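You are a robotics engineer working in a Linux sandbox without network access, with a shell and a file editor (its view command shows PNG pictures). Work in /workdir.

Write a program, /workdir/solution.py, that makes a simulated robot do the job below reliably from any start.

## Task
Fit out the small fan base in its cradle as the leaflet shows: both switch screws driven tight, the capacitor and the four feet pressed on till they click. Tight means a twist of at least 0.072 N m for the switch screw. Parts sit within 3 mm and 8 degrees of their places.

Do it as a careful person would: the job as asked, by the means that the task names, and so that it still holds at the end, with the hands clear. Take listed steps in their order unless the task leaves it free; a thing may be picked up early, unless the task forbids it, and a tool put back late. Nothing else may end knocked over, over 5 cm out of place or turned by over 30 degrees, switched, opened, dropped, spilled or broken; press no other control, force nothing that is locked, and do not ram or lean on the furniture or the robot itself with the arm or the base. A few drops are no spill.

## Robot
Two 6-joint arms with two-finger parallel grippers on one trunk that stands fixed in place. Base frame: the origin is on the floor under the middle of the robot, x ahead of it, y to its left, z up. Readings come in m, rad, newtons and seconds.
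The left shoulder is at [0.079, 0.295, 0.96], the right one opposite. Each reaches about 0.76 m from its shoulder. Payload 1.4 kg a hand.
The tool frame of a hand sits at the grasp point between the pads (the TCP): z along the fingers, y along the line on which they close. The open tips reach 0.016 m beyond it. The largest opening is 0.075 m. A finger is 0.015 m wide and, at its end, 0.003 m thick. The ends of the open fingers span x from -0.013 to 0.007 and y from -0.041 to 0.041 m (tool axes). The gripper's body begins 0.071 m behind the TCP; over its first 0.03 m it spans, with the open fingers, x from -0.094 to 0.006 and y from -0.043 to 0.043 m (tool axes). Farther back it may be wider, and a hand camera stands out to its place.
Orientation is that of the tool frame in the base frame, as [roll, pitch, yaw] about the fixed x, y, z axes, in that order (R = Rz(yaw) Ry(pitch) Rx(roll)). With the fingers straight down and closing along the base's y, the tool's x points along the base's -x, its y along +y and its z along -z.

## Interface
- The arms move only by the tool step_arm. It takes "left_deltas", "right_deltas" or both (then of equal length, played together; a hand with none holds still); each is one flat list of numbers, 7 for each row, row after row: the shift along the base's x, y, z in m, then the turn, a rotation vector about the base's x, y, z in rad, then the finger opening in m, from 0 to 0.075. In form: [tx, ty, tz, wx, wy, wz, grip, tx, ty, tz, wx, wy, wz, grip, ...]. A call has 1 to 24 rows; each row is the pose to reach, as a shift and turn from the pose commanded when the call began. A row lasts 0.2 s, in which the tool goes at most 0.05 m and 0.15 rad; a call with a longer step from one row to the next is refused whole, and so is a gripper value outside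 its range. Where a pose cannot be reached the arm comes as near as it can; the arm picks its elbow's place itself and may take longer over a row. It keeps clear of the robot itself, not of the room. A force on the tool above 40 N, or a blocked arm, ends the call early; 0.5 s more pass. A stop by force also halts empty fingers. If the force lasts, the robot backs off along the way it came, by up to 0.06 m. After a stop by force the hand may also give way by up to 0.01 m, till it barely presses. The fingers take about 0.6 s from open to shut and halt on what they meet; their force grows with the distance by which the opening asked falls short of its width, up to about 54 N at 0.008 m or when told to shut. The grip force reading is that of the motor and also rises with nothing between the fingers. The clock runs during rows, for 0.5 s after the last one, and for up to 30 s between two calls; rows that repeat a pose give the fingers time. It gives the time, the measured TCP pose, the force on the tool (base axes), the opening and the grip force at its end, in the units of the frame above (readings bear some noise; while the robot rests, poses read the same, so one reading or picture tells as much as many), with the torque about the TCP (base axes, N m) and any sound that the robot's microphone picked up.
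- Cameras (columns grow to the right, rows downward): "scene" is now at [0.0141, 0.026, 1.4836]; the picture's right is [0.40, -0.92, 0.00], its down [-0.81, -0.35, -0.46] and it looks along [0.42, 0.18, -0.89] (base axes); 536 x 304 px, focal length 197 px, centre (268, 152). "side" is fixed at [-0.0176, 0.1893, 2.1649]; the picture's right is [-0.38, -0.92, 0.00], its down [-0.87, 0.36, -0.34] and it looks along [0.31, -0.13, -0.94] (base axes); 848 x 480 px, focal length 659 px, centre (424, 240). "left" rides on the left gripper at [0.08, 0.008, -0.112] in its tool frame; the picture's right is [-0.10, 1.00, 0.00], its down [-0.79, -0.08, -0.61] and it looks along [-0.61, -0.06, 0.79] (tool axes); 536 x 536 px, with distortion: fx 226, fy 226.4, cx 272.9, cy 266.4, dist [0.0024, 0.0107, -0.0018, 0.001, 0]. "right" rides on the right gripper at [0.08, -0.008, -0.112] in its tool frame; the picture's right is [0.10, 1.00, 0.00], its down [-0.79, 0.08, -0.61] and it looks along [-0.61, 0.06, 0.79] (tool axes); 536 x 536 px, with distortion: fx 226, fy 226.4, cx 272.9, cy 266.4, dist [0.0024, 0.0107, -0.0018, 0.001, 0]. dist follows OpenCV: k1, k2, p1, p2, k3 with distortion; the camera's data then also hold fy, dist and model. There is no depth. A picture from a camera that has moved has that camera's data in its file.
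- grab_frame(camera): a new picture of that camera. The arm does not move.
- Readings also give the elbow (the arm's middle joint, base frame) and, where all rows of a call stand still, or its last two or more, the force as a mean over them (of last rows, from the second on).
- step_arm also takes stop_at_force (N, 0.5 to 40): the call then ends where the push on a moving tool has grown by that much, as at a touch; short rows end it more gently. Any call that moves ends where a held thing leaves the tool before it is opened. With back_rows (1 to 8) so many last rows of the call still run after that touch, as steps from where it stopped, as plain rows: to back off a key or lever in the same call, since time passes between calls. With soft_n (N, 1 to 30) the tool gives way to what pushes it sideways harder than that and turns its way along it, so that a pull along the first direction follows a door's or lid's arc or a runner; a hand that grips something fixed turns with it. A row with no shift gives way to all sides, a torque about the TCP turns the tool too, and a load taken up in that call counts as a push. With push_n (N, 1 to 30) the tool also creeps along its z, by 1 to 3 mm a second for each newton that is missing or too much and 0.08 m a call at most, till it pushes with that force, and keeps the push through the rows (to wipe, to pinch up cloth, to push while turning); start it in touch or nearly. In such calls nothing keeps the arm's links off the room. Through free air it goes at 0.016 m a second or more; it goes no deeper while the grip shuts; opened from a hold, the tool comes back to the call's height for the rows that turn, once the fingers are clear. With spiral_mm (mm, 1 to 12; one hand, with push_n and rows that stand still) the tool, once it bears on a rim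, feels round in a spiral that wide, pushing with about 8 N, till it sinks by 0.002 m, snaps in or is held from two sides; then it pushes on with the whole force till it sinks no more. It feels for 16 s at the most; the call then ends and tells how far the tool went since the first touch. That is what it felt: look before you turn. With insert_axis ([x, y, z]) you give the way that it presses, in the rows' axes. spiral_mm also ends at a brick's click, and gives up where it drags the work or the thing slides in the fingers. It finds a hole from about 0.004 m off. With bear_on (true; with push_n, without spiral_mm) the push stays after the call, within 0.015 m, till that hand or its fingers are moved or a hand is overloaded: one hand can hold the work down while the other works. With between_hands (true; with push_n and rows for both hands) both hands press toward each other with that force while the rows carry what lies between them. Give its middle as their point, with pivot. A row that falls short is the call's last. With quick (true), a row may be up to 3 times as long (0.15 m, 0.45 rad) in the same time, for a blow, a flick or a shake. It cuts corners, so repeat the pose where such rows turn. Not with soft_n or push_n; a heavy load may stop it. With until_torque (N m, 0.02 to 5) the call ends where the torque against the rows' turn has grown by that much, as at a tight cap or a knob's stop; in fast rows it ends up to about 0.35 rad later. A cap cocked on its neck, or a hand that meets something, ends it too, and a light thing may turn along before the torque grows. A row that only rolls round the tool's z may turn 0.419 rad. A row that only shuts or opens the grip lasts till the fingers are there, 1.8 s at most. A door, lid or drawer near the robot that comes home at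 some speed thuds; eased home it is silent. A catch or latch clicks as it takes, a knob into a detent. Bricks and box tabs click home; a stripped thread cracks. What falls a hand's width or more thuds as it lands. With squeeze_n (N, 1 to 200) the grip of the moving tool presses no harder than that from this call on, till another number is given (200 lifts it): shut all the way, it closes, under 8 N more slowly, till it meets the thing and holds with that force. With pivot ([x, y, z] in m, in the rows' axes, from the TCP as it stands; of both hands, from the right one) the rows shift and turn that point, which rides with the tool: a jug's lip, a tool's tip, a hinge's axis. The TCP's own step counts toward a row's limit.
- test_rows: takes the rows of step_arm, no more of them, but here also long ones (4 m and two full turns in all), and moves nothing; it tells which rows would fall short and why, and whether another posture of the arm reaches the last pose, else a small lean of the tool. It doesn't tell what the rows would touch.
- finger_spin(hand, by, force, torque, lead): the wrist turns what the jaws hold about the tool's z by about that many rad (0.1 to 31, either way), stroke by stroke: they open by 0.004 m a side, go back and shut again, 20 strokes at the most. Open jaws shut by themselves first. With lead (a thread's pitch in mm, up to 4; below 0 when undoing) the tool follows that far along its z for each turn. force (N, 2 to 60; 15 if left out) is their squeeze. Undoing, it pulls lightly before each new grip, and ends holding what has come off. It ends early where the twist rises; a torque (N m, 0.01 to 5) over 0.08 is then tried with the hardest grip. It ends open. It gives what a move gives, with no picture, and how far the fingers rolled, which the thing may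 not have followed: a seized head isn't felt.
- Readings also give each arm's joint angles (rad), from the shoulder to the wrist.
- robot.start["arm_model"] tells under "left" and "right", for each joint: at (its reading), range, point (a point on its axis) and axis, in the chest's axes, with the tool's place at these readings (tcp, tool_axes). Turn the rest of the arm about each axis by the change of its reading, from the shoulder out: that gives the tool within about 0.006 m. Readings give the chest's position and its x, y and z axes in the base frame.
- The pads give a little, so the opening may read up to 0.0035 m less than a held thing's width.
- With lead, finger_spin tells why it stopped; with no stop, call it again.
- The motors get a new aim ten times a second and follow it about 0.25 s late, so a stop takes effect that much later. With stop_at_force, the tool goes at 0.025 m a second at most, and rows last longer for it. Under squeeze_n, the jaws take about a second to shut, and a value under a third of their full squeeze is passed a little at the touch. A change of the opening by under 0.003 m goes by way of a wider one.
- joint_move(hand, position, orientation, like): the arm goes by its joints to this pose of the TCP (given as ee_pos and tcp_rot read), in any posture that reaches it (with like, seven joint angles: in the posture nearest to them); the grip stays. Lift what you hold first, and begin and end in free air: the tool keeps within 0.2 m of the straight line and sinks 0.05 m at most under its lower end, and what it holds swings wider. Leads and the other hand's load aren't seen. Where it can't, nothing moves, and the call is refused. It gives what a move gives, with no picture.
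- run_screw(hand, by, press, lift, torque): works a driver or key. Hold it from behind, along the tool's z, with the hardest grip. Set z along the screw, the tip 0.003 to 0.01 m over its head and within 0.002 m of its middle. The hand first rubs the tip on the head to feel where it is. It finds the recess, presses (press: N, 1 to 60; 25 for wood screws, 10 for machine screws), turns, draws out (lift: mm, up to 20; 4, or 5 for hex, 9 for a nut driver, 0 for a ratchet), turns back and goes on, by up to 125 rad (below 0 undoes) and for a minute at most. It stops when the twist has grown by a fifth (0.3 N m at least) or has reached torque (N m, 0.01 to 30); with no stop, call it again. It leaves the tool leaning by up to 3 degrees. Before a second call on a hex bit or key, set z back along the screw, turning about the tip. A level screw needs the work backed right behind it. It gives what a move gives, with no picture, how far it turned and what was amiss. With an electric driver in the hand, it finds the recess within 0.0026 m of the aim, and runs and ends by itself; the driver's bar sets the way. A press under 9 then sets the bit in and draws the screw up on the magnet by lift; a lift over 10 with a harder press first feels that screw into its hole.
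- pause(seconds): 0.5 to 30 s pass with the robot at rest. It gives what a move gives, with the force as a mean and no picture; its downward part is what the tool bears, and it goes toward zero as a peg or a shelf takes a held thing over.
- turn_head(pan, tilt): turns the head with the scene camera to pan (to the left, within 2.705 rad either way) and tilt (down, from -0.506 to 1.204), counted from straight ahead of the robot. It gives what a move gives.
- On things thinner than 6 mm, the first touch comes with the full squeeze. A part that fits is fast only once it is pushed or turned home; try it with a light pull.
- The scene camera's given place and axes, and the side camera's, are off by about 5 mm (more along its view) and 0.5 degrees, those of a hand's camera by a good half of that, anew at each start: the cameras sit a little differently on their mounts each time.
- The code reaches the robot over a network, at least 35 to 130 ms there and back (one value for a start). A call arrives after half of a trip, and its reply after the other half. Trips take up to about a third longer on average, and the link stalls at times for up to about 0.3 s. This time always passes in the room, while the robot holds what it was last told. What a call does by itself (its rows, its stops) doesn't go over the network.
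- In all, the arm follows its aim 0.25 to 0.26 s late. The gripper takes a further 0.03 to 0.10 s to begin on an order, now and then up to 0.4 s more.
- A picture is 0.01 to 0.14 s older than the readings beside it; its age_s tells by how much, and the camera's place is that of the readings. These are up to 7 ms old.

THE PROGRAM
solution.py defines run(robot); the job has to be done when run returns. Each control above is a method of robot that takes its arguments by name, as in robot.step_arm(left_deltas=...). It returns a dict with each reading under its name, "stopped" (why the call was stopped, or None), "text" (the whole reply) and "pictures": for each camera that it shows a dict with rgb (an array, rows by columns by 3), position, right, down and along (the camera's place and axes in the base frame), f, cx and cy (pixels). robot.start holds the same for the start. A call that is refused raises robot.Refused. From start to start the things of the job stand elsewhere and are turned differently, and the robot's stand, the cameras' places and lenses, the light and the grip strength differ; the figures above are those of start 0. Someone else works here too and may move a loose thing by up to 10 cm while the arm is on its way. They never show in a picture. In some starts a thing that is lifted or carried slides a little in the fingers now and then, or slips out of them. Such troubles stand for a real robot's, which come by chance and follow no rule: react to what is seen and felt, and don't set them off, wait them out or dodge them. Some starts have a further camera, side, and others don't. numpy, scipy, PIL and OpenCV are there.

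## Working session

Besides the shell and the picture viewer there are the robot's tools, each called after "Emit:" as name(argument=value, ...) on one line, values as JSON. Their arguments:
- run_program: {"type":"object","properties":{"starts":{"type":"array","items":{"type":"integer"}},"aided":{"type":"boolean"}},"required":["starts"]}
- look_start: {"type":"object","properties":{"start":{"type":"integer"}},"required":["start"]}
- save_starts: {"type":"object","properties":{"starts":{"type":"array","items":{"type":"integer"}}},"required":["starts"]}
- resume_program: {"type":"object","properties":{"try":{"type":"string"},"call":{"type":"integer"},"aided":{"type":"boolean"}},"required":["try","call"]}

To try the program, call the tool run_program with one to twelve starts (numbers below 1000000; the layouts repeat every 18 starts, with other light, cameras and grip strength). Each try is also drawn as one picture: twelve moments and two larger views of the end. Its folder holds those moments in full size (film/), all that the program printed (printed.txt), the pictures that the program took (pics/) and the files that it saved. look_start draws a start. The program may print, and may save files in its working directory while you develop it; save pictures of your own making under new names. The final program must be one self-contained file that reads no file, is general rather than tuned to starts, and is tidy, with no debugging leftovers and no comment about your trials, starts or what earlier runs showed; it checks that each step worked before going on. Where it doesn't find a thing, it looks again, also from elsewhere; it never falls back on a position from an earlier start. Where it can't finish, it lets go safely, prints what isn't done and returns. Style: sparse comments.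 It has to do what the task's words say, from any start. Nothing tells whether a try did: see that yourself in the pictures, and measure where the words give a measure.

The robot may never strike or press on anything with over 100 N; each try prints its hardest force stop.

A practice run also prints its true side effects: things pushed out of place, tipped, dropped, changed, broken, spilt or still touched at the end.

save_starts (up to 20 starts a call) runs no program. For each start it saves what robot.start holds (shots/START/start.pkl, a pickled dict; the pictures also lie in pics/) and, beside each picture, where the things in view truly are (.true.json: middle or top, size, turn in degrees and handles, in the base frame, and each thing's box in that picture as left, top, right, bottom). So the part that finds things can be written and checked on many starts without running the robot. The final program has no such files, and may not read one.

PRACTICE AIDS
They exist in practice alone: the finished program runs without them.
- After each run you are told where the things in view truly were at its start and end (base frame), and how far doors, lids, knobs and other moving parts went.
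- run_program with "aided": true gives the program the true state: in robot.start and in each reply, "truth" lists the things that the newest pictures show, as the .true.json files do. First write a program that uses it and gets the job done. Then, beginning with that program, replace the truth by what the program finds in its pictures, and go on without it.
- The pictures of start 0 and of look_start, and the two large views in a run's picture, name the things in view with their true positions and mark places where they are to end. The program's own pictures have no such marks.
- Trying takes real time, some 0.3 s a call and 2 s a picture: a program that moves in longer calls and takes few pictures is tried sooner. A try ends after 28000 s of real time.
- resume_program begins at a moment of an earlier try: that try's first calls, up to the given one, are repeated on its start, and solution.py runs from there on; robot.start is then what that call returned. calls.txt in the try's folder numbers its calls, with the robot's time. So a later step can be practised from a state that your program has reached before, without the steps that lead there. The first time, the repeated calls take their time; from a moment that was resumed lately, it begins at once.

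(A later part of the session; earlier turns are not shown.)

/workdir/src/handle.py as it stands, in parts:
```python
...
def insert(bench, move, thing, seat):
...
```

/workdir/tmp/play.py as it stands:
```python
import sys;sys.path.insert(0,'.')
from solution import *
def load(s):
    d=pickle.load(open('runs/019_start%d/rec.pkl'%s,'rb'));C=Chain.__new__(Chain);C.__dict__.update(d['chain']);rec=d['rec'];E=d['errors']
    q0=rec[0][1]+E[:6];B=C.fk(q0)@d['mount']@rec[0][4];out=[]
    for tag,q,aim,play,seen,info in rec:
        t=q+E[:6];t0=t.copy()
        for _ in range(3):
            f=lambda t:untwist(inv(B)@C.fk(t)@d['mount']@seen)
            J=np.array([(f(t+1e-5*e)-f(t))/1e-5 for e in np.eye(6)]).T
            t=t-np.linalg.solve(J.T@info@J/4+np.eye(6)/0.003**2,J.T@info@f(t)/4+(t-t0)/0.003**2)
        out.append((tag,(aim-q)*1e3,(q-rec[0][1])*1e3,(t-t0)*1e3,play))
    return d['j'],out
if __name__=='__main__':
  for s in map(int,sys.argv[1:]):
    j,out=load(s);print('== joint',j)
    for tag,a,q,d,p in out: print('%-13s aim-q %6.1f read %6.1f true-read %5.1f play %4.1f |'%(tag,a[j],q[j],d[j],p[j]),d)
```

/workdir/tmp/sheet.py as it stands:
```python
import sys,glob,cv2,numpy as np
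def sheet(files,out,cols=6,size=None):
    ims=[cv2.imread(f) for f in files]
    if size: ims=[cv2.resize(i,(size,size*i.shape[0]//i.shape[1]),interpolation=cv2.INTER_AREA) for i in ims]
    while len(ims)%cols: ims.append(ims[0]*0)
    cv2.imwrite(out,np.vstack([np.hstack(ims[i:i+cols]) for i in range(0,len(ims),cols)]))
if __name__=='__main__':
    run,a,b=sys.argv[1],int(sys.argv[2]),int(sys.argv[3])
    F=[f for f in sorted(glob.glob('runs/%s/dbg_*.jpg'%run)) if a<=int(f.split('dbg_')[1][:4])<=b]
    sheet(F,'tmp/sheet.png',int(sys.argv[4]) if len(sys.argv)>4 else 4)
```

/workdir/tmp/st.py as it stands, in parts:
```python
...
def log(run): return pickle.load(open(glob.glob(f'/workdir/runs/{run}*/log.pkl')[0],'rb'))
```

```bash
cd /workdir; python tmp/play.py 50 68 86 104 | sed 's/|.*//' | sed 's/aim-q//;s/true-read//;s/read//;s/play//' > tmp/o.txt; python - <<'E'
L=open('/workdir/tmp/o.txt').read().split('== ')[1:]
C=[l.split('\n') for l in L]
for r in zip(*C): print(' |'.join(' '.join(x.split()).replace('pulse','p').replace('ramp','r').ljust(30) for x in r))
E
```

```text
joint 1                        |joint 2                        |joint 3                        |joint 4                       
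start -2.8 0.0 -0.0 0.0        |start -1.4 0.0 -0.0 0.0        |start 2.2 0.0 -0.0 0.0         |start -1.2 0.0 0.0 0.0        
r 1.3 0.6 -0.7 0.0             |r 1.8 -0.4 -0.0 0.0            |r 5.1 0.4 -0.1 0.0             |r 3.6 1.4 -0.9 0.0            
r 7.2 0.6 -0.7 0.0             |r 7.0 -0.3 -0.0 0.0            |r 9.9 0.6 -0.3 0.0             |r 8.6 1.4 -1.4 0.0            
r 12.8 0.8 -1.5 0.0            |r 11.5 0.5 -0.2 0.0            |r 14.0 1.5 -0.4 0.0            |r 13.1 1.9 -1.6 0.0           
r 17.3 2.2 -2.2 0.0            |r 16.7 0.6 -0.3 0.0            |r 12.6 7.9 -0.2 0.0            |r 10.0 10.0 -1.0 0.0          
r 16.8 8.7 -2.3 0.0            |r 15.1 7.6 -0.1 0.0            |r 14.8 10.7 -1.0 0.0           |r 14.7 10.3 -0.9 0.0          
r 20.4 10.9 -2.1 0.0           |r 10.9 17.1 -0.5 0.0           |r 10.4 20.1 -0.4 0.0           |r 11.7 18.3 -1.1 0.0          
r 12.6 12.9 -2.1 0.0           |r 5.0 17.6 -0.6 0.0            |r 5.3 20.2 -0.6 0.0            |r 7.3 17.7 -1.0 0.0           
r 7.3 12.3 -1.3 0.0            |r -0.1 17.4 -0.5 0.0           |r 0.5 20.0 -0.3 0.0            |r 2.2 17.8 -0.8 0.0           
r 1.5 12.2 -1.1 0.0            |r -5.7 17.7 -0.2 0.0           |r -4.3 19.8 0.2 0.0            |r 0.1 14.9 0.5 0.0            
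r -3.6 11.4 -0.3 0.0           |r -10.7 17.3 -0.1 0.0          |r -8.2 18.7 0.3 0.0            |r -4.5 14.5 1.1 0.0           
r -9.5 11.4 -0.3 0.0           |r -15.5 16.8 -0.1 0.0          |r -13.8 19.3 0.2 0.0           |r -8.3 13.3 1.3 0.0           
r -15.2 11.2 -0.3 0.0          |r -19.5 15.5 0.1 0.0           |r -18.8 19.3 0.2 0.0           |r -13.9 13.9 1.9 0.0          
r -20.9 11.0 -0.2 0.0          |r -18.2 8.9 -0.0 0.0           |r -17.0 12.5 -0.1 0.0          |r -7.9 2.9 1.1 0.0            
r -20.9 5.2 1.2 0.0            |r -14.1 -0.6 0.3 0.0           |r -14.8 5.3 -0.4 0.0           |r -12.4 2.4 1.7 0.0           
r -26.3 4.7 0.4 0.0            |r -18.3 -1.7 0.5 0.0           |r -18.9 4.4 -0.1 0.0           |r -7.6 -7.4 1.0 0.0           
r -22.5 -5.1 0.6 0.0           |r -16.2 -9.1 0.5 0.0           |r -16.8 -2.7 0.4 0.0           |r -12.1 -7.9 1.3 0.0          
r -21.2 -12.3 1.2 0.0          |r -18.6 -12.1 0.6 0.0          |r -22.1 -2.4 0.1 0.0           |r -8.9 -16.1 1.2 0.0          
r -22.5 -16.8 0.7 0.0          |r -15.3 -20.7 0.6 0.0          |r -17.3 -12.2 -0.2 0.0         |r -13.9 -16.1 1.6 0.0         
r -16.2 -17.3 0.3 0.0          |r -8.2 -22.5 0.8 0.0           |r -9.0 -15.5 -0.5 0.0          |r -9.0 -16.0 1.6 0.0          
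r -11.0 -16.6 -0.5 0.0         |r -2.7 -22.6 0.6 0.0           |r -3.6 -15.9 -0.3 0.0          |r -3.7 -16.3 1.1 0.0          
r -5.0 -16.6 -0.3 0.0          |r 2.8 -22.8 0.4 0.0            |r 1.3 -15.8 -0.1 0.0           |r -0.3 -14.7 0.3 0.0          
r 0.1 -15.9 -0.8 0.0           |r 8.0 -22.7 0.4 0.0            |r 6.2 -15.7 -0.4 0.0           |r 4.3 -14.3 0.1 0.0           
r 6.0 -15.8 -1.1 0.0           |r 12.7 -22.0 0.2 0.0           |r 9.9 -14.4 -0.5 0.0           |r 8.0 -13.0 -0.5 0.0          
r 11.4 -15.4 -2.0 0.0          |r 13.7 -17.7 -0.4 0.0          |r 14.6 -14.1 -0.6 0.0          |r 11.3 -11.3 -0.9 0.0         
r 18.2 -16.3 -1.4 0.0          |r 14.1 -12.7 -0.1 0.0          |r 11.4 -5.9 -0.5 0.0           |r 16.6 -11.6 -1.1 0.0         
r 20.8 -13.0 -1.8 0.0          |r 4.7 2.0 -0.7 0.0             |r 15.1 -4.6 -0.4 0.0           |r 11.1 -1.1 -1.1 0.0          
r 21.2 -7.5 -2.2 0.0           |r 9.7 2.3 -0.8 0.0             |r 8.7 6.8 -0.7 0.0             |r 15.3 -0.3 -0.6 0.0          
r 20.2 -0.6 -2.4 0.0           |r 14.8 2.6 -0.7 0.0            |r 11.5 9.0 -0.5 0.0            |r 18.4 1.6 -1.4 0.0           
r 20.9 4.5 -2.9 0.0            |r 11.1 11.6 -0.6 0.0           |r 14.7 10.8 -0.3 0.0           |r 14.0 11.0 -1.7 0.0          
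r 19.8 11.5 -2.6 0.0           |r 15.0 13.0 -0.7 0.0           |r 18.9 11.6 -0.7 0.0           |r 16.7 13.3 -1.3 0.0          
r 8.2 11.4 -2.2 0.0            |r 4.8 12.5 -0.1 0.0            |r 9.8 10.7 -0.0 0.0            |r 7.2 12.8 -0.7 0.0           
r -3.0 10.8 -1.1 0.0           |r -5.1 11.8 0.1 0.0            |r -3.5 14.0 -0.4 0.0           |r -1.9 11.9 0.3 0.0           
r -13.6 9.6 -0.0 0.0           |r -15.1 11.1 0.1 0.0           |r -9.7 10.2 0.2 0.0            |r -11.7 11.7 0.8 0.0          
p 2 6.0 -4.8 10.4 -1.1 0.3     |p 1 -6.1 -3.1 10.2 0.2 -0.3    |p 2 2.1 -0.2 10.9 -0.3 0.2     |p 2 5.2 -0.7 12.4 0.0 0.2     
p 1 6.8 0.2 13.1 -1.4 1.0      |p 2 -4.8 -1.2 2.7 -0.1 -1.0    |p 3 -3.2 -2.5 10.6 -0.0 0.2    |p 4 -1.8 0.2 10.5 0.1 -0.4    
p 1 2.4 -1.5 13.0 -1.2 1.0     |p 2 6.9 -5.7 11.2 -0.4 1.0     |p 3 3.2 0.7 13.6 -0.1 1.0      |p 4 -3.3 2.0 5.3 0.3 -1.0     
p 0 1.4 -3.6 12.6 -1.0 0.8     |p 2 1.8 -2.1 11.0 -0.4 0.9     |p 1 6.8 0.3 13.8 -0.4 1.0      |p 0 5.4 -0.0 5.3 0.5 -1.0     
p 1 3.4 -1.3 13.3 -1.6 1.0     |p 2 -4.7 6.0 -3.7 -0.0 -1.0    |p 3 -3.4 -3.1 14.0 -0.6 1.0    |p 4 -4.9 0.4 0.1 0.4 -1.0     
p 1 2.6 -1.3 13.2 -1.5 1.0     |p 2 2.1 -2.2 -3.4 -0.0 -0.9    |p 3 -3.1 -2.4 13.8 -0.7 0.9    |p 4 -5.9 0.1 -6.0 0.7 -1.0    
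p 2 3.4 -3.6 12.7 -0.9 0.8     |p 0 -5.5 -3.3 -4.1 0.1 -1.0    |p 2 -2.6 0.1 14.2 -0.8 1.0     |p 1 -4.2 0.5 -6.5 0.5 -1.0    
p 1 -1.8 -4.6 11.6 -0.1 0.4    |p 2 -4.3 -8.7 -3.7 0.3 -0.8    |p 3 -3.3 -2.5 14.0 -0.8 0.9    |p 4 6.0 1.7 -2.2 0.1 0.4      
p 1 -1.7 -5.2 11.2 -0.2 0.3    |p 2 2.9 -0.5 -4.4 -0.1 -1.0    |p 3 -6.8 -3.3 11.0 -0.1 -0.1   |p 4 2.3 -3.3 3.4 -0.6 1.0     
p 0 4.5 -4.6 11.8 -0.6 0.5     |p 2 -3.5 11.0 -22.9 0.2 -1.0   |p 0 6.2 0.8 10.8 -0.2 -0.2     |p 2 -3.2 1.9 1.4 0.4 0.4      
p 1 -1.1 -5.0 11.7 -0.4 0.5    |p 2 4.9 2.1 -24.1 0.3 -1.0     |p 3 2.2 -0.9 14.4 0.0 1.0      |p 4 -5.8 2.9 -7.3 0.4 -1.0    
p 1 4.6 0.3 12.0 -1.2 0.6      |p 2 6.5 2.1 -23.8 0.3 -0.9     |p 3 5.9 2.2 18.5 0.0 1.0       |p 4 -4.4 1.5 -13.1 0.5 -1.0   
p 0 -3.2 -4.0 12.0 -0.8 0.6    |p 2 -1.6 4.5 -33.9 0.1 -1.0    |p 1 6.2 1.1 17.9 -0.0 0.8      |p 0 2.6 -0.2 -12.9 0.7 -0.9   
p 1 1.4 -2.7 12.1 -1.0 0.6     |p 2 2.3 -1.8 -33.8 0.2 -1.0    |p 3 -1.8 -1.6 18.2 -0.1 0.9    |p 4 -1.4 0.7 -15.0 0.7 -1.0   
p 1 2.4 -1.8 12.3 -1.1 0.7     |p 2 -4.2 3.8 -45.8 0.2 -1.0    |p 3 -6.4 1.7 10.5 -0.5 -1.0    |p 4 6.8 1.5 -9.6 0.5 0.8      
p 2 -3.7 -3.5 11.8 -0.7 0.5    |p 1 -2.3 -4.3 -45.5 0.5 -0.9   |p 2 6.2 -0.0 11.0 -0.5 -0.8    |p 0 2.1 -0.2 -9.4 0.6 0.9     
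p 1 -5.6 -8.2 10.3 -0.6 0.0    |p 2 -1.8 -2.1 -49.3 0.7 -1.0   |p 3 2.0 1.0 12.5 -0.4 -0.3     |p 4 5.3 -1.4 -2.7 -0.1 1.0    
p 1 -3.8 -7.3 9.8 -0.9 -0.2    |p 2 -1.9 -5.6 -49.5 0.7 -1.0   |p 3 -5.5 -0.8 8.3 -0.1 -1.0    |p 4 -5.9 -0.3 -8.3 0.6 -0.9   
p 1 1.7 -2.6 10.1 -1.5 -0.1    |p 1 4.4 -4.0 -49.5 0.3 -1.0    |p 0 -2.8 0.2 8.6 -0.5 -0.9     |p 1 5.6 0.9 -9.3 0.6 -1.0     
p 1 -5.2 -7.3 8.2 -0.3 -0.7    |p 2 -5.8 -6.6 -52.7 0.4 -1.0   |p 3 2.4 2.0 9.5 -0.6 -0.6      |p 4 2.8 -1.7 -4.7 0.1 0.5     
p 1 5.1 -0.3 9.6 -1.5 -0.2     |p 2 5.5 -2.2 -49.0 0.2 0.2     |p 3 -3.5 -1.7 8.2 -0.0 -1.0    |p 4 -5.2 2.4 -12.3 0.5 -1.0   
p 0 -2.1 -3.5 9.1 -0.9 -0.4    |p 1 -4.1 -2.1 -50.9 0.6 -0.4   |p 0 5.8 -0.7 9.3 -0.0 -0.6     |p 0 -4.2 -0.4 -11.9 0.7 -0.9  
p 1 2.6 -1.8 9.6 -1.3 -0.2     |p 2 3.9 -9.7 -41.4 0.5 1.0     |p 3 -6.8 -3.8 6.8 -0.2 -1.0    |p 4 -1.7 1.7 -15.3 0.7 -1.0   
p 1 3.7 -0.4 9.7 -1.5 -0.2     |p 2 6.9 -9.1 -29.4 0.3 1.0     |p 3 -1.1 -0.5 6.7 -0.2 -1.0    |p 4 1.3 -1.3 -12.6 -0.6 -0.1  
                               |                               |                               |                              
```

```bash
cd /workdir; python tmp/sheet.py 018_start2 112 160 5
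```

```text
(no output)
```

View /workdir/tmp/sheet.png

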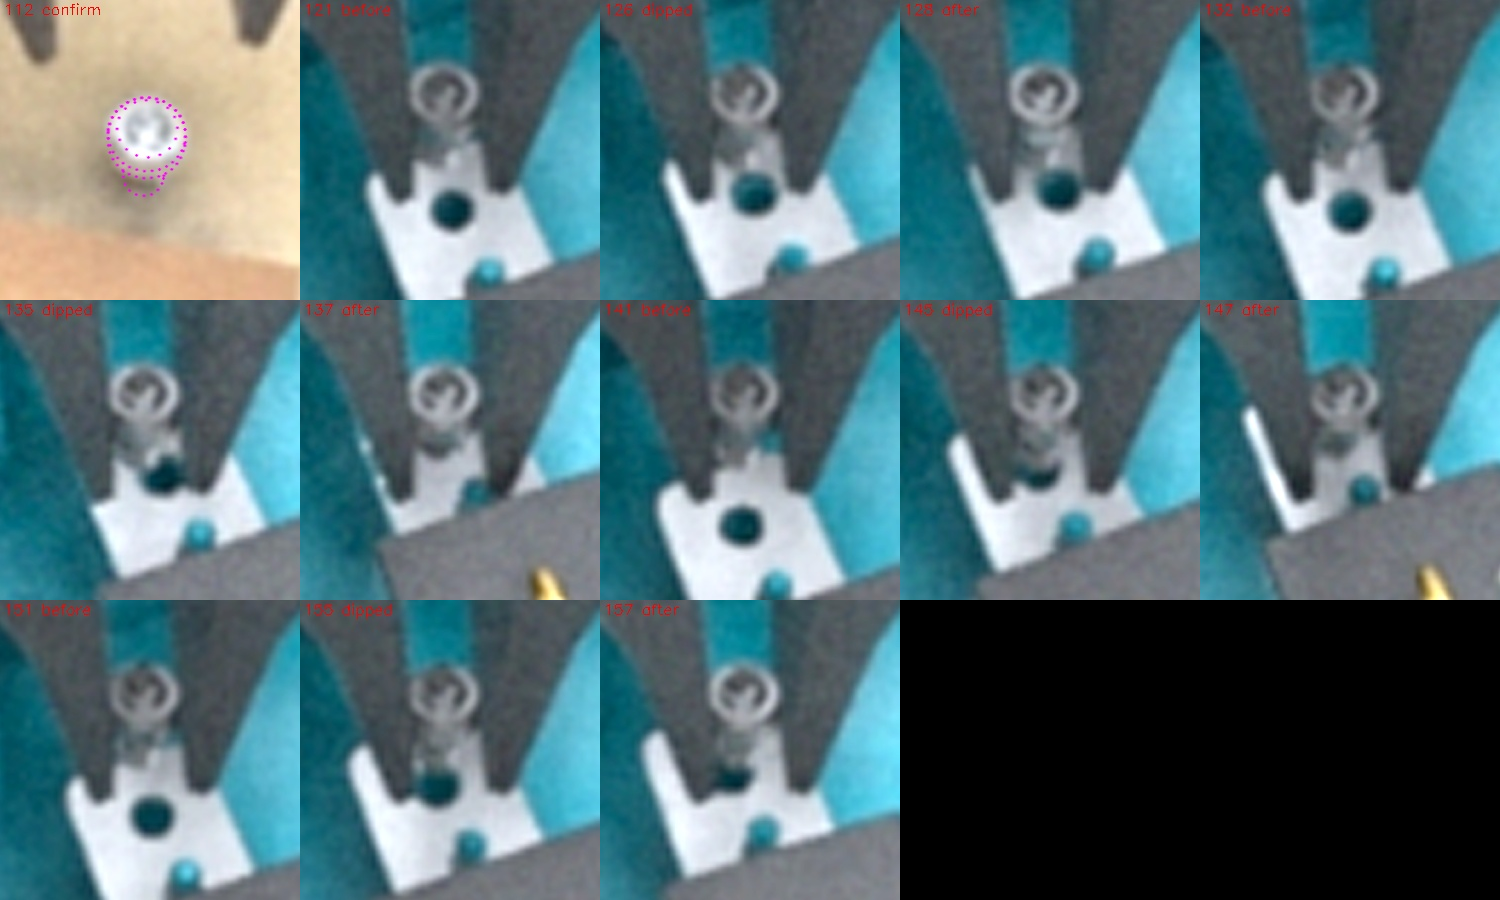

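```bash
cd /workdir; cat > tmp/play2.py <<'E'
import sys;sys.path.insert(0,'tmp')
from play import *
R=[]
for s in (32,14):
    j,out=load(s)
    for a,b in zip(out,out[1:]):
        if b[0].startswith('pulse 0'):
            st=float(b[0].split()[2]);sg=np.sign(st)
            R.append((abs(st),sg*a[3][0],sg*(b[2][0]-a[2][0]),sg*(b[2][0]+b[3][0]-a[2][0]-a[3][0]),sg*b[3][0],s))
R=np.array(sorted(R));print(R[::2])
A=np.c_[R[:,0],R[:,1],np.ones(len(R))]
for cols in ([0,2],[0,1,2]):
    x=np.linalg.lstsq(A[:,cols],R[:,3],rcond=None)[0];print(x.round(2).tolist(),np.std(A[:,cols]@x-R[:,3]))
E
python tmp/play2.py
```

```text
[[ 1.   1.7  0.9  0.4  1.2 32. ]
 [ 1.1  1.2  0.2  0.1  1.2 32. ]
 [ 1.3 -0.   1.2  0.8 -0.5 32. ]
 [ 1.9 -1.3  5.9  6.2 -1.  14. ]
 [ 1.9  1.1  2.7  2.1  0.5 32. ]
 [ 2.   1.2  4.2  4.2  1.1 32. ]
 [ 2.1  1.8  2.1  1.6  1.3 32. ]
 [ 2.5  1.6  0.3 -0.3  1.  32. ]
 [ 2.8  0.2  7.   7.5  0.8 32. ]
 [ 2.9  1.2  4.8  3.1 -0.5 32. ]
 [ 3.  -0.4  1.   0.7 -0.8 32. ]
 [ 3.3 -1.5  4.2  6.1  0.4 32. ]
 [ 3.3 -0.6  0.3  0.9  0.  32. ]
 [ 3.5  0.2  1.9  0.5 -1.1 32. ]
 [ 3.5  2.3  5.1  2.6 -0.2 32. ]
 [ 3.8  0.5  6.9  5.6 -0.7 32. ]
 [ 4.   0.7  6.6  6.2  0.3 32. ]
 [ 4.3  0.5  1.9  0.7 -0.6 32. ]
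 [ 4.4  0.2  5.2  6.2  1.2 14. ]
 [ 4.6  0.   3.7  3.  -0.7 32. ]
 [ 4.8 -0.5  4.   5.5  1.1 14. ]
 [ 5.  -0.6  7.8  9.6  1.3 14. ]
 [ 5.1  0.   3.8  3.1 -0.7 32. ]
 [ 5.4 -1.1  5.6  5.4 -1.3 14. ]
 [ 5.5 -1.1  4.3  8.3  2.9 14. ]
 [ 5.6 -1.   8.1 10.1  1.  14. ]
 [ 5.9 -2.9 11.7 15.7  1.1 14. ]
 [ 5.9 -0.6  6.6  7.3  0.1 32. ]
 [ 5.9  0.8 10.4 11.6  1.9 32. ]
 [ 6.1  1.3  8.6  8.7  1.3 32. ]
 [ 6.5 -0.2  8.7 10.6  1.7 32. ]
 [ 6.5  1.  10.8 11.   1.1 14. ]
 [ 6.6  0.3 12.1 13.3  1.5 32. ]
 [ 6.8 -1.6 12.4 14.9  0.9 14. ]
 [ 6.8 -0.7  7.5  8.8  0.6 32. ]]
[1.93, -2.47] 2.624252868809979
[1.79, -0.84, -1.69] 2.4703368168243016
```

```bash
cd /workdir; grep -h '!!' runs/01[2-8]*/log.txt | sed 's/^[0-9]* [0-9]*s *//' | sed 's/[-0-9.]\+/N/g' | sort | uniq -c | sort -rn | head -20; grep -c 'take ' runs/01[2-8]*/log.txt | awk -F: '{s+=$2}END{print s}'; grep -l 'leaves\|left the\|slip\|thud' runs/*/log.txt; for s in 32 50 8 26 17 35; do echo "=== $s"; grep -v 'search\|gauge\| aim\| dip' runs/017_start$s/log.txt | cut -c1-150 | sed 's/  */ /g'; done
```

```text
    157 !! step_arm None stops so far: N
     24 !! step_arm None stops so far: N, the hardest at N N
      6 !! step_arm the left tool went since the first touch: [N, N, N]
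      5 !! step_arm None heard: snap
      5 !! joint_move None stops so far: N
      4 !! step_arm the right tool went since the first touch: [N, N, N]
      2 !! step_arm the left tool went since the first touch: [N, N, N] | stopped in row N (left hand): it sank and bears again, or is held from two sides; the commanded pose is now the measured one
      2 !! step_arm stopped in row N (left hand): the arm was blocked; the commanded pose is now the measured one stops so far: N | stopped in row N (left hand): the arm was blocked; the commanded pose is now the measured one
      2 !! step_arm heard: snap
      2 !! step_arm None heard: thud | stops so far: N
      2 !! step_arm None heard: pop | stops so far: N
      1 !! step_arm stopped in row N (right hand): the arm was blocked; the commanded pose is now the measured one stops so far: N | stopped in row N (right hand): the arm was blocked; the commanded pose is now the measured one
      1 !! step_arm heard: thud
      1 !! step_arm None the left wrist leant on something, up to N N | stops so far: N
      1 !! step_arm None heard: snap | stops so far: N, the hardest at N N
      1 !! joint_move stopped (left hand): the force on the tool passed its limit at N N (the readings are from after the stop); the commanded pose is now the measured one stops so far: N, the hardest at N N | stopped (left hand): the force on the tool passed its limit at N N (the readings are from after the stop); the commanded pose is now the measured one
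      1 !! joint_move None stops so far: N, the hardest at N N
70
runs/012_start26/log.txt
runs/012_start50/log.txt
runs/017_start50/log.txt
=== 32
49 106s CHECKPOINT survey
49 106s [('foot', 2)] 19 [452.6 143.2] [True, True]
49 106s move red key left cost 1.3 tilt [18.1 18. ] None 0.0
50 108s EXC no free way for the left arm
50 108s move capacitor left cost 0.3 tilt [5.8 6. ] None 0.0
55 120s confirm capacitor share 0.82 presence 0.94 [-1. -4.2 1.5]
61 128s take capacitor left q2 1.18 off 0.7 n 3 [1. 0.5 0.2 3.2 6.1 6.5] gap 22.7 of 24.0 60.0
70 142s !! step_arm heard: snap
71 143s seat [-1. -0.5 -1.1 0.5 5. -1.9]
72 144s push 4 [-1.8 -0.6 -2.5 -1.6 7.4 -2.3]
73 146s push 8 [-2.1 -1.4 -3.9 -1.5 9.3 -2.3]
74 147s push 12 [-2.3 -1.8 -5.1 -3. 12.6 -1.9]
75 148s push 16 [-2.3 -2.1 -6.3 -2.6 15.9 -1.7]
76 149s push 20 [-2.7 -2.5 -7.6 -1. 19.2 -2.5]
80 154s left it [([0.483, 0.093, 0.792], -90.0, 0)]
80 154s CHECKPOINT 7
80 154s move terminal left cost 1.9 tilt [30. 30.] None 0.0
85 162s confirm terminal share 0.60 presence 0.89 [-4.3 -2.6 0.5]
90 169s take terminal left q2 1.07 off 0.5 n 2 [ 0. -0. -0.8 -3.7 -2.2 2.2] gap 14.8 of 15.9 60.4
115 205s seat [-0.4 0.5 -1. 10.8 0.4 0.3]
119 209s left it [([0.471, 0.148, 0.786], -90.0, 0)]
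119 209s CHECKPOINT 8
119 209s move weight left cost 2.0 tilt [24.1 24. ] None 0.0
125 228s confirm weight share 0.50 presence 0.97 [ 0.1 -4. 0.1]
141 249s take weight left q2 0.67 off 3.4 n 14 [-2.9 -1.8 3.4 -1.2 0.7 6.2] gap 57.6 of 34.0 0.1
143 251s move weight left cost 2.4 tilt [24.2 24. ] None 0.0
145 253s confirm weight share 0.85 presence 1.00 [-0.6 -0.1 1.3]
152 262s take weight left q2 0.62 off 1.0 n 5 [-0.9 0.6 0.8 -1.3 -7.5 -1. ] gap 33.5 of 34.0 59.4
190 310s seat [-1.1 -0.9 -0.7 0. 2.2 -4.3]
194 314s left it [([0.482, 0.195, 0.788], 90.0, 0)]
194 314s CHECKPOINT 9
194 314s move grommet left cost 0.6 tilt [17.9 18. ] None 0.0
198 323s confirm grommet share 0.90 presence 1.00 [ 3.4 -0.9 0.1]
202 329s take grommet left q2 2.41 off 0.7 n 1 [ 0.6 -0.7 0.5 2.5 -8.6 6.3] gap 12.2 of 13.3 59.5
225 360s seat [-0.2 3.6 10.8 37.2 -7.9 7.5]
226 363s shaken [-0.1 2.1 10.4 36.4 2.9 2.4]
230 367s left it [([0.538, 0.139, 0.819], 89.0, 30)]
230 367s CHECKPOINT 10
=== 50
52 108s CHECKPOINT survey
52 108s [] 19 [453. 143.6] [True, True]
52 108s move plate left cost 0.3 tilt [6.1 6. ] None 0.0
56 118s confirm plate share 0.91 presence 1.00 [-1.8 0.1 -0.2]
58 121s take plate left q2 1.05 off 0.8 n 0 [-0.9 -0.4 0.3 2.7 -0.6 6.3] gap 13.0 of 12.0 60.3
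71 138s seat [-0.5 -0.5 -1.6 1.8 5. 0.4]
75 142s left it [([0.465, 0.141, 0.823], -90.0, 0)]
75 142s CHECKPOINT 11
75 142s move foot left cost 1.2 tilt [11.9 12. ] None 0.0
81 152s EXC the left arm does not get where it is sent
81 152s move foot left cost 0.3 tilt [12. 12.] None 0.0
84 161s confirm foot share 0.71 presence 1.00 [-2.5 -2.2 0.1]
89 167s take foot left q2 1.06 off 0.4 n 2 [ 0.1 0.3 -0.1 1.5 -5.6 -4.6] gap 18.4 of 20.0 60.2
100 180s seat [ 0.4 0.1 5.7 -2.3 8.6 -7.2]
101 183s shaken [-0.4 -0.7 4.5 -1.7 5.1 -2.8]
102 184s push 4 [ 0.1 -1.2 3.8 -4. 5.2 -4.1]
103 185s push 8 [ 1.4 -1.2 2.1 -6.9 1.1 -6.1]
104 187s push 12 [ 2. -0.7 0.9 -7.3 1.1 -6.3]
105 188s push 16 [ 2.6 -0.6 -0.5 -11.9 -1.1 -7.8]
106 189s push 20 [ 3. -1.3 -3.4 -25.4 -4.1 -9. ]
108 192s !! step_arm heard: thud
110 193s left it [([0.568, 0.202, 0.752], -160.0, 0)]
110 193s CHECKPOINT 13
110 193s move foot left cost 1.2 tilt [11.9 12. ] None 0.0
117 206s EXC the left arm does not get where it is sent
=== 8
71 146s CHECKPOINT survey
71 146s [('screw', 1)] 18 [565.6 134.8] [True, True]
71 146s move switch left cost 0.6 tilt [17.6 18. ] None 0.0
75 155s confirm switch share 0.88 presence 0.29 [-4.3 -1.9 2.1]
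79 166s move switch left cost 0.3 tilt [12.1 12. ] None 0.0
84 180s confirm switch share 0.83 presence 0.41 [-0.8 -2.1 1.5]
88 191s move switch left cost 0.8 tilt [12. 12.] None 0.0
93 204s confirm switch share 0.87 presence 0.33 [-5.3 -2.3 1.7]
97 216s move switch left cost 0.3 tilt [11.6 12. ] None 0.0
102 230s confirm switch share 0.94 presence 0.35 [-3.1 -1.2 1.9]
106 242s move switch left cost 0.4 tilt [12.1 12. ] None 0.0
111 256s confirm switch share 0.89 presence 0.34 [-3.6 -2.3 1.4]
115 268s move switch left cost 0.7 tilt [2. 0.] None 0.0
120 281s confirm switch share 0.59 presence 0.77 [-3.5 -0.3 2.3]
123 286s take switch left q2 1.36 off 0.8 n 0 [-0.1 -0.2 -1.1 2.3 1.7 2. ] gap 26.9 of 27.3 58.3
139 312s seat [ 0.9 -0.8 -0.9 -4.1 -10.8 3.1]
143 316s left it [([0.53, 0.14, 0.804], -90.0, 0)]
143 316s CHECKPOINT 4
143 316s EXC no grip for the screw
143 316s EXC no grip for the screw
=== 26
57 110s CHECKPOINT survey
57 110s [('screw', 1)] 19 [565.8 133.9] [True, True]
57 110s move red key left cost 0.5 tilt [0.24 0. ] None 0.0
63 120s EXC the left arm does not get where it is sent
63 120s move capacitor left cost 2.6 tilt [24.7 24. ] None 0.0
68 131s confirm capacitor share 0.94 presence 0.81 [-1.8 -3. 1.6]
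71 135s take capacitor left q2 0.74 off 0.7 n 0 [ 1.1 0.4 -0.1 -1.1 3.1 -0.1] gap 40.8 of 42.0 58.1
97 166s !! step_arm heard: snap
98 168s seat [-1. 1.2 -1.3 -0.2 7.2 1.9]
99 169s push 4 [-1.1 1.3 -1.3 0.2 7.4 1.7]
100 170s push 8 [-2. 0.9 -2. -0.8 9.3 0.2]
101 171s push 12 [-2.8 0.3 -3. -0.6 11.9 -1.7]
102 172s push 16 [-3.4 0.1 -3.8 -1. 14. -3. ]
103 174s push 20 [-5.8 0.8 -6.2 1.6 21.4 -3.9]
107 178s left it [([0.583, 0.094, 0.792], -90.0, 0)]
107 178s CHECKPOINT 7
107 178s move terminal left cost 2.0 tilt [30.2 30. ] None 0.0
111 189s confirm terminal share 0.92 presence 0.89 [-3.2 -4.2 2.1]
116 196s take terminal left q2 0.93 off 0.8 n 2 [ 1.1 -0. 0.4 -3.8 -1.9 0.7] gap 30.9 of 32.0 58.2
140 225s seat [-0.3 0.3 1.2 4.9 -0.8 -0.2]
141 228s shaken [-0.4 0.3 0.6 -0.4 -2.5 -0.9]
145 232s left it [([0.571, 0.148, 0.786], -90.0, 0)]
145 232s CHECKPOINT 8
145 232s move weight right cost 6.2 tilt [41.7 42. ] 0 0.0
150 240s confirm weight share 0.33 presence 0.95 [-1.2 4.3 0.5]
153 248s move weight right cost 6.1 tilt [42.1 42. ] 0 0.0
157 256s confirm weight share 0.97 presence 0.98 [-0.6 1.2 -2.6]
161 262s take weight right q2 0.86 off 0.7 n 2 [-0.5 0.3 -0.4 9.8 5.2 -7.7] gap 43.5 of 44.0 57.5
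170 274s set down [-2.8 0.1 1.7]
173 278s move weight left cost 1.4 tilt [18. 18.] None 0.0
180 286s EXC the left arm does not get where it is sent
180 286s move grommet left cost 5.5 tilt [29.7 30. ] None 0.01
186 292s EXC the left arm does not get where it is sent
=== 17
71 141s CHECKPOINT survey
71 141s [('screw', 1)] 18 [561.4 43. ] [True, True]
71 141s move switch left cost 1.8 tilt [23.9 24. ] None 0.0
76 152s confirm switch share 0.90 presence 0.98 [-0.1 -0.46 0.72]
79 157s take switch left q2 1.38 off 0.6 n 1 [ 0.4 0.3 -0.6 8.4 -4. -5.4] gap 27.0 of 27.3 49.9
95 180s seat [-0.4 0.7 -0.9 6.1 3.7 -1.2]
99 184s left it [([0.53, 0.04, 0.804], 90.0, 0)]
99 184s CHECKPOINT 4
99 184s move screw left cost 1.0 tilt [5.9 6. ] None 0.0
103 192s confirm screw share 0.62 presence 0.94 [-1.9 -1.6 -0.1]
118 211s take screw left q2 1.05 off 34.5 n 14 [ 3.6 -0.5 -30.8 15.2 148.3 16.6] gap 32.9 of 9.0 0.0
120 213s move screw left cost 1.0 tilt [0.14 0. ] None 0.0
122 216s confirm screw share 0.61 presence 0.82 [1.2 0.5 0. ]
139 236s take screw left q2 1.33 off 22.1 n 14 [ 2.8 0.3 -19.7 -12.2 91.9 8.6] gap 32.9 of 9.0 0.1
141 238s move screw left cost 1.0 tilt [0.04 0. ] None 0.0
144 241s confirm screw share 0.58 presence 0.91 [ 0.27 0.33 -0.08]
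159 259s take screw left q2 1.33 off 22.4 n 14 [ 3.9 1. -19.9 1.8 99.3 6.6] gap 32.6 of 9.0 0.0
161 261s move screw left cost 1.0 tilt [0.21 0. ] None 0.0
165 266s confirm screw share 0.70 presence 0.94 [-0.17 0.36 -0.05]
180 284s take screw left q2 1.34 off 19.4 n 14 [ 3.9 0.5 -17.1 13.7 81.5 2.5] gap 32.9 of 9.0 0.1
182 286s move screw left cost 1.0 tilt [0.42 0. ] None 0.0
186 292s confirm screw share 0.66 presence 0.97 [ 0.57 0.61 -0.11]
201 310s take screw left q2 1.37 off 21.7 n 14 [ 3.5 -0.1 -19.3 1.9 69.8 8.4] gap 32.9 of 9.0 0.0
203 312s move screw left cost 1.0 tilt [6.1 6. ] None 0.0
206 315s confirm screw share 0.65 presence 0.97 [-0.8 -0.47 -0.22]
221 333s take screw left q2 1.11 off 32.1 n 14 [ 5.4 1.9 -28.3 2.5 118.3 6.8] gap 32.9 of 9.0 0.0
223 335s EXC the screw is not in
223 335s move screw right cost 5.9 tilt [31.9 48. ] 0 0.0
226 344s confirm screw share 0.71 presence 0.88 [-1.2 1.6 -0.1]
242 363s take screw right q2 1.65 off 14.2 n 14 [ 6.4 7.7 -7.1 -18.4 22.9 -18.8] gap 18.1 of 9.0 0.0
244 365s move screw right cost 6.1 tilt [31.9 48. ] 0 0.0
246 370s confirm screw share 0.68 presence 0.92 [ 0.71 0.36 -0.01]
263 391s take screw right q2 1.67 off 14.5 n 14 [ 8.8 6.6 -6.7 -18.6 57.3 -13.2] gap 18.1 of 9.0 0.1
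265 393s move screw right cost 6.1 tilt [37.7 42. ] 0 0.0
271 409s confirm screw share 0.62 presence 0.90 [-0.9 -1.8 -0.3]
275 414s take screw right q2 1.62 off 0.9 n 1 [-0.9 -0.2 0.3 -2.2 -3.8 -6.1] gap 7.8 of 9.0 50.4
282 423s EXC the right arm does not get where it is sent
=== 35
65 119s CHECKPOINT survey
65 119s [('screw', 1)] 18 [561.1 42.8] [True, True]
65 119s move red key left cost 0.3 tilt [12.3 12. ] None 0.0
68 124s confirm red key share 0.84 presence 0.99 [-1.2 1.8 0.3]
71 128s take red key left q2 1.44 off 0.8 n 1 [ 0.7 0.5 -0.7 -6.9 -1.9 -3.2] gap 12.9 of 13.7 49.8
105 170s seat [-0.1 0.1 9.2 9.7 2. -6.4]
106 173s shaken [ 0.2 0.5 8.7 5.5 0.8 -5.5]
110 177s left it [([0.531, 0.069, 0.786], 90.0, 40)]
110 177s CHECKPOINT 0
110 177s move capacitor right cost 3.4 tilt [29.4 30. ] None 0.0
117 191s confirm capacitor share 0.91 presence 0.93 [ 0.44 -0.42 0.28]
121 197s take capacitor right q2 1.37 off 1.0 n 2 [-1.6 -0.2 0. 1.3 -4.4 -4. ] gap 40.9 of 42.0 50.3
123 200s EXC no free way for the right arm
```

```bash
cd /workdir; cat tmp/st.py; cat src/kin.py | sed -n 60,138p; cat > tmp/d1.py <<'E'
import sys;sys.path.insert(0,'.')
from solution import *
np.set_printoptions(precision=3)
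for run,n in (('017_start50',81),('017_start26',63),('017_start26',180),('017_start17',282),('018_start32',70),('017_start17',118)):
    L=pickle.load(open('runs/%s/log.pkl'%run,'rb'));print('==',run,n)
    for k,kw,o in L['calls'][n-6:n]:
        h='left' if 'left_deltas' in kw or kw.get('hand')=='left' else 'right'
        if h+'_ee_pos' in o:
            d=kw.get(h+'_deltas')
            print(k,h,len(d)//7 if d else '',np.array(d[-7:-1]) if d else '',np.array(o[h+'_ee_pos']),np.array(o[h+'_joint angles'])[[0,1,3,4,5,6]],'other',np.array(o[('left' if h=='right' else 'right')+'_ee_pos']))
E
python tmp/d1.py
```

```text
import sys,glob,os
__name__='x'
for f in 'kin shape see parts hand kinds arm world find plan handle screw job devlog'.split():
    if os.path.exists(f'/workdir/src/{f}.py'): exec(open(f'/workdir/src/{f}.py').read())
def state(run,tag):
    return thaw(None,pickle.load(open(glob.glob(f'/workdir/runs/{run}*/state_{tag}.pkl')[0],'rb')))
def log(run): return pickle.load(open(glob.glob(f'/workdir/runs/{run}*/log.pkl')[0],'rb'))
    return pose(T[:3, :3], T[:3, 3] + np.asarray(d, float))


def between(A, B, s):
    return pose(rot(s * rotvec(B[:3, :3] @ A[:3, :3].T)) @ A[:3, :3], A[:3, 3] + s * (B[:3, 3] - A[:3, 3]))


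def twist(x):
    return pose(rot(x[3:]), x[:3])


def untwist(T):
    return np.r_[T[:3, 3], rotvec(T[:3, :3])]


def adjoint(T):
    R = T[:3, :3]
    return np.block([[R, np.cross(T[:3, 3], R.T).T], [np.zeros((3, 3)), R]])


class Chain:
    """One arm's joints, unwound to their zero readings, in the base frame."""

    def __init__(self, start, hand):
        m = start['arm_model'][hand]
        keep = [0, 1, 3, 4, 5, 6]
        P = np.array(m['point'], float)[keep]
        A = np.array(m['axis'], float)[keep]
        T = pose(np.array(m['tool_axes'], float).T, m['tcp'])
        for i, a in enumerate(np.array(m['at'])[keep]):
            R = rot(-unit(A[i]) * a)
            M = pose(R, P[i] - R @ P[i])
            P[i + 1:], A[i + 1:], T = apply(M, P[i + 1:]), A[i + 1:] @ R.T, M @ T
        up = np.array([0, 0, round(start['chest position'][2], 3)])
        self.P, self.A = np.round(P, 3) + up, np.round(A)
        self.home = pose(np.round(T[:3, :3]), np.round(T[:3, 3], 4) + up)
        self.lo, self.hi = np.array(m['range'], float)[keep].T
        self.side = 1 if hand == 'left' else -1
        self.wrist = np.array([self.P[3, 0], self.P[0, 1], self.P[4, 2]])
        self.wrist_in_tool = apply(inv(self.home), self.wrist)

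    def frames(self, q):
        M, out = np.eye(4), []
        for p, a, x in zip(self.P, self.A, q):
            R = rot(a * x)
            M = M @ pose(R, p - R @ p)
            out.append(M)
        return out

    def fk(self, q):
        return self.frames(q)[-1] @ self.home

    def jacobian(self, q):
        F = self.frames(q)
        tip = (F[-1] @ self.home)[:3, 3]
        ax = np.array([M[:3, :3] @ a for M, a in zip(F, self.A)])
        at = np.array([apply(M, p) for M, p in zip(F, self.P)])
        return np.vstack([np.cross(ax, tip - at).T, ax.T])

    def ik(self, T):
        """Elbow-up joint angles for tool poses, and the room left to the nearest limit (below 0: out of reach)."""
        R = T[..., :3, :3]
        W = R @ self.wrist_in_tool + T[..., :3, 3] - self.P[0]
        az = np.arctan2(W[..., 1], W[..., 0])
        cos, sin = np.cos(az)[..., None], np.sin(az)[..., None]
        ahead, aside, up = cos * R[..., 0, :] + sin * R[..., 1, :], cos * R[..., 1, :] - sin * R[..., 0, :], R[..., 2, :]
        pitch = np.arctan2(ahead[..., 2], up[..., 2]) % (2 * math.pi)
        upper, fore = self.P[2] - self.P[1], self.P[3] - self.P[2]
        a, b, c = upper[2], math.hypot(fore[0], fore[2]), self.P[4, 2] - self.P[3, 2]
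        r = np.hypot(W[..., 0], W[..., 1]) - (self.P[1, 0] - self.P[0, 0]) - c * np.sin(pitch)
        h = W[..., 2] + self.P[0, 2] - self.P[1, 2] - c * np.cos(pitch)
        d = np.hypot(r, h)
        bend = np.arccos(np.clip((d * d - a * a - b * b) / (2 * a * b), -1, 1))
        shoulder = np.arctan2(r, h) - np.arctan2(b * np.sin(bend), a + b * np.cos(bend))
        elbow = bend - math.atan2(fore[0], fore[2])
        S = (np.cos(pitch)[..., None] * ahead - np.sin(pitch)[..., None] * up) @ self.home[:3, :3].T
        swing = np.arccos(np.clip(-self.side * aside[..., 2], -1, 1))
        q = np.stack([az * self.A[0, 2], shoulder, elbow, pitch - shoulder - elbow, swing, np.arctan2(S[..., 2], S[..., 0])], -1)
        return q, np.minimum(np.minimum(q - self.lo, self.hi - q).min(-1), (a + b - d) * 20)
== 017_start50 81
step_arm left 19 [ 0.092  0.064 -0.105 -0.316 -0.156  1.537] [0.555 0.196 0.813] [0.204 0.993 1.005 0.897 1.607 0.175] other [ 0.235 -0.548  1.08 ]
joint_move left   [0.554 0.196 0.815] [0.204 0.988 1.007 0.901 1.607 0.175] other [ 0.235 -0.548  1.08 ]
step_arm left 2 [ 0.005 -0.    -0.023 -0.009 -0.009  0.021] [0.554 0.196 0.814] [0.202 0.991 1.007 0.897 1.606 0.176] other [ 0.235 -0.548  1.08 ]
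joint_move left   [0.554 0.196 0.815] [0.204 0.988 1.007 0.901 1.606 0.175] other [ 0.235 -0.548  1.08 ]
step_arm left 2 [ 0.005 -0.001 -0.023 -0.007 -0.01   0.02 ] [0.555 0.197 0.814] [0.202 0.991 1.007 0.897 1.606 0.175] other [ 0.235 -0.548  1.08 ]
joint_move left   [0.554 0.196 0.815] [0.204 0.988 1.007 0.901 1.606 0.175] other [ 0.235 -0.548  1.08 ]
== 017_start26 63
step_arm left 18 [ 0.031 -0.356 -0.164  0.012  0.077 -1.838] [0.435 0.067 0.849] [0.557 0.995 0.878 1.302 1.58  0.026] other [ 0.651 -0.114  0.976]
joint_move left   [0.435 0.067 0.85 ] [0.557 0.995 0.88  1.304 1.58  0.024] other [ 0.651 -0.114  0.976]
step_arm left 4 [-0.004 -0.01  -0.061  0.017  0.002 -0.082] [0.435 0.067 0.85 ] [0.557 0.995 0.88  1.304 1.58  0.024] other [ 0.651 -0.114  0.976]
joint_move left   [0.434 0.067 0.85 ] [0.557 0.995 0.88  1.304 1.58  0.024] other [ 0.651 -0.114  0.976]
step_arm left 4 [-0.003 -0.01  -0.061  0.017  0.002 -0.078] [0.434 0.067 0.85 ] [0.557 0.995 0.88  1.302 1.58  0.024] other [ 0.651 -0.114  0.976]
joint_move left   [0.434 0.067 0.85 ] [0.559 0.995 0.88  1.304 1.58  0.024] other [ 0.651 -0.114  0.976]
== 017_start26 180
step_arm left 2 [-0.014 -0.019 -0.011  0.004  0.002 -0.031] [0.455 0.067 0.837] [0.567 0.679 1.484 0.686 1.813 0.613] other [0.396 0.003 0.806]
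step_arm left 4 [-0.059 -0.069 -0.051  0.016  0.071 -0.119] [0.455 0.067 0.837] [0.569 0.679 1.484 0.686 1.813 0.613] other [0.396 0.003 0.806]
step_arm left 4 [-0.063 -0.067 -0.054  0.018  0.084 -0.12 ] [0.455 0.067 0.837] [0.569 0.679 1.484 0.686 1.813 0.613] other [0.396 0.003 0.806]
step_arm left 14 [-0.093  0.167 -0.055  0.003 -0.109 -0.384] [0.457 0.066 0.848] [0.569 0.679 1.442 0.731 1.817 0.609] other [0.399 0.008 0.813]
joint_move left   [0.458 0.067 0.847] [0.567 0.679 1.442 0.73  1.82  0.609] other [0.399 0.008 0.814]
step_arm left 12 [-0.095  0.168 -0.066 -0.003 -0.109 -0.382] [0.46  0.07  0.855] [0.56  0.677 1.412 0.766 1.829 0.606] other [0.403 0.014 0.818]
== 017_start17 282
step_arm right 19 [-0.144  0.097 -0.036 -1.354 -0.515  0.617] [ 0.364 -0.019  0.802] [ 0.979  0.935  1.309  1.075  1.937 -1.086] other [0.439 0.162 0.801]
joint_move right   [ 0.365 -0.019  0.803] [ 0.979  0.935  1.307  1.079  1.943 -1.086] other [0.439 0.162 0.801]
step_arm right 5 [-0.026  0.032 -0.017 -0.275 -0.222  0.246] [ 0.363 -0.017  0.804] [ 0.99   0.935  1.307  1.079  1.946 -1.086] other [0.439 0.162 0.801]
joint_move right   [ 0.363 -0.017  0.804] [ 0.988  0.935  1.307  1.079  1.946 -1.086] other [0.439 0.162 0.801]
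step_arm right 5 [-0.024  0.03  -0.018 -0.269 -0.216  0.236] [ 0.361 -0.015  0.804] [ 0.995  0.937  1.307  1.079  1.95  -1.086] other [0.439 0.162 0.801]
joint_move right   [ 0.362 -0.015  0.804] [ 0.995  0.935  1.307  1.079  1.951 -1.086] other [0.439 0.162 0.802]
== 018_start32 70
step_arm left 12 [-0.228 -0.191 -0.184  0.205  0.518 -0.307] [0.356 0.032 0.882] [ 0.806  0.768  1.169  1.264  1.635 -0.401] other [ 0.259 -0.087  0.955]
step_arm left 9 [-0.027 -0.003 -0.099  0.063  0.056 -0.027] [0.356 0.032 0.882] [ 0.806  0.768  1.171  1.265  1.635 -0.398] other [ 0.259 -0.087  0.955]
step_arm left 9 [-0.027 -0.003 -0.099  0.061  0.055 -0.03 ] [0.356 0.032 0.882] [ 0.806  0.768  1.171  1.265  1.635 -0.398] other [ 0.259 -0.087  0.955]
== 017_start17 118
step_arm left 3 [-0.001 -0.001  0.     0.002  0.01  -0.002] [0.436 0.162 0.793] [0.286 0.981 1.169 1.14  1.475 0.241] other [ 0.5   -0.073  0.872]
step_arm left 3 [-0.     0.     0.001  0.001  0.008 -0.   ] [0.436 0.162 0.794] [0.286 0.997 1.141 1.168 1.477 0.241] other [ 0.5   -0.073  0.872]
step_arm left 3 [0.    0.    0.001 0.004 0.014 0.   ] [0.435 0.163 0.795] [0.286 1.012 1.112 1.201 1.477 0.241] other [ 0.5   -0.073  0.872]
step_arm left 3 [-0.001  0.     0.001  0.004  0.017 -0.001] [0.436 0.163 0.797] [0.283 1.038 1.065 1.243 1.475 0.239] other [ 0.499 -0.073  0.872]
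step_arm left 3 [ 0.     0.     0.001  0.001  0.017 -0.001] [0.435 0.163 0.797] [0.279 1.045 1.052 1.255 1.461 0.222] other [ 0.499 -0.073  0.872]
step_arm left 3 [-0.    -0.     0.    -0.011  0.01  -0.004] [0.434 0.163 0.797] [0.281 1.049 1.045 1.264 1.457 0.223] other [ 0.499 -0.073  0.872]
```

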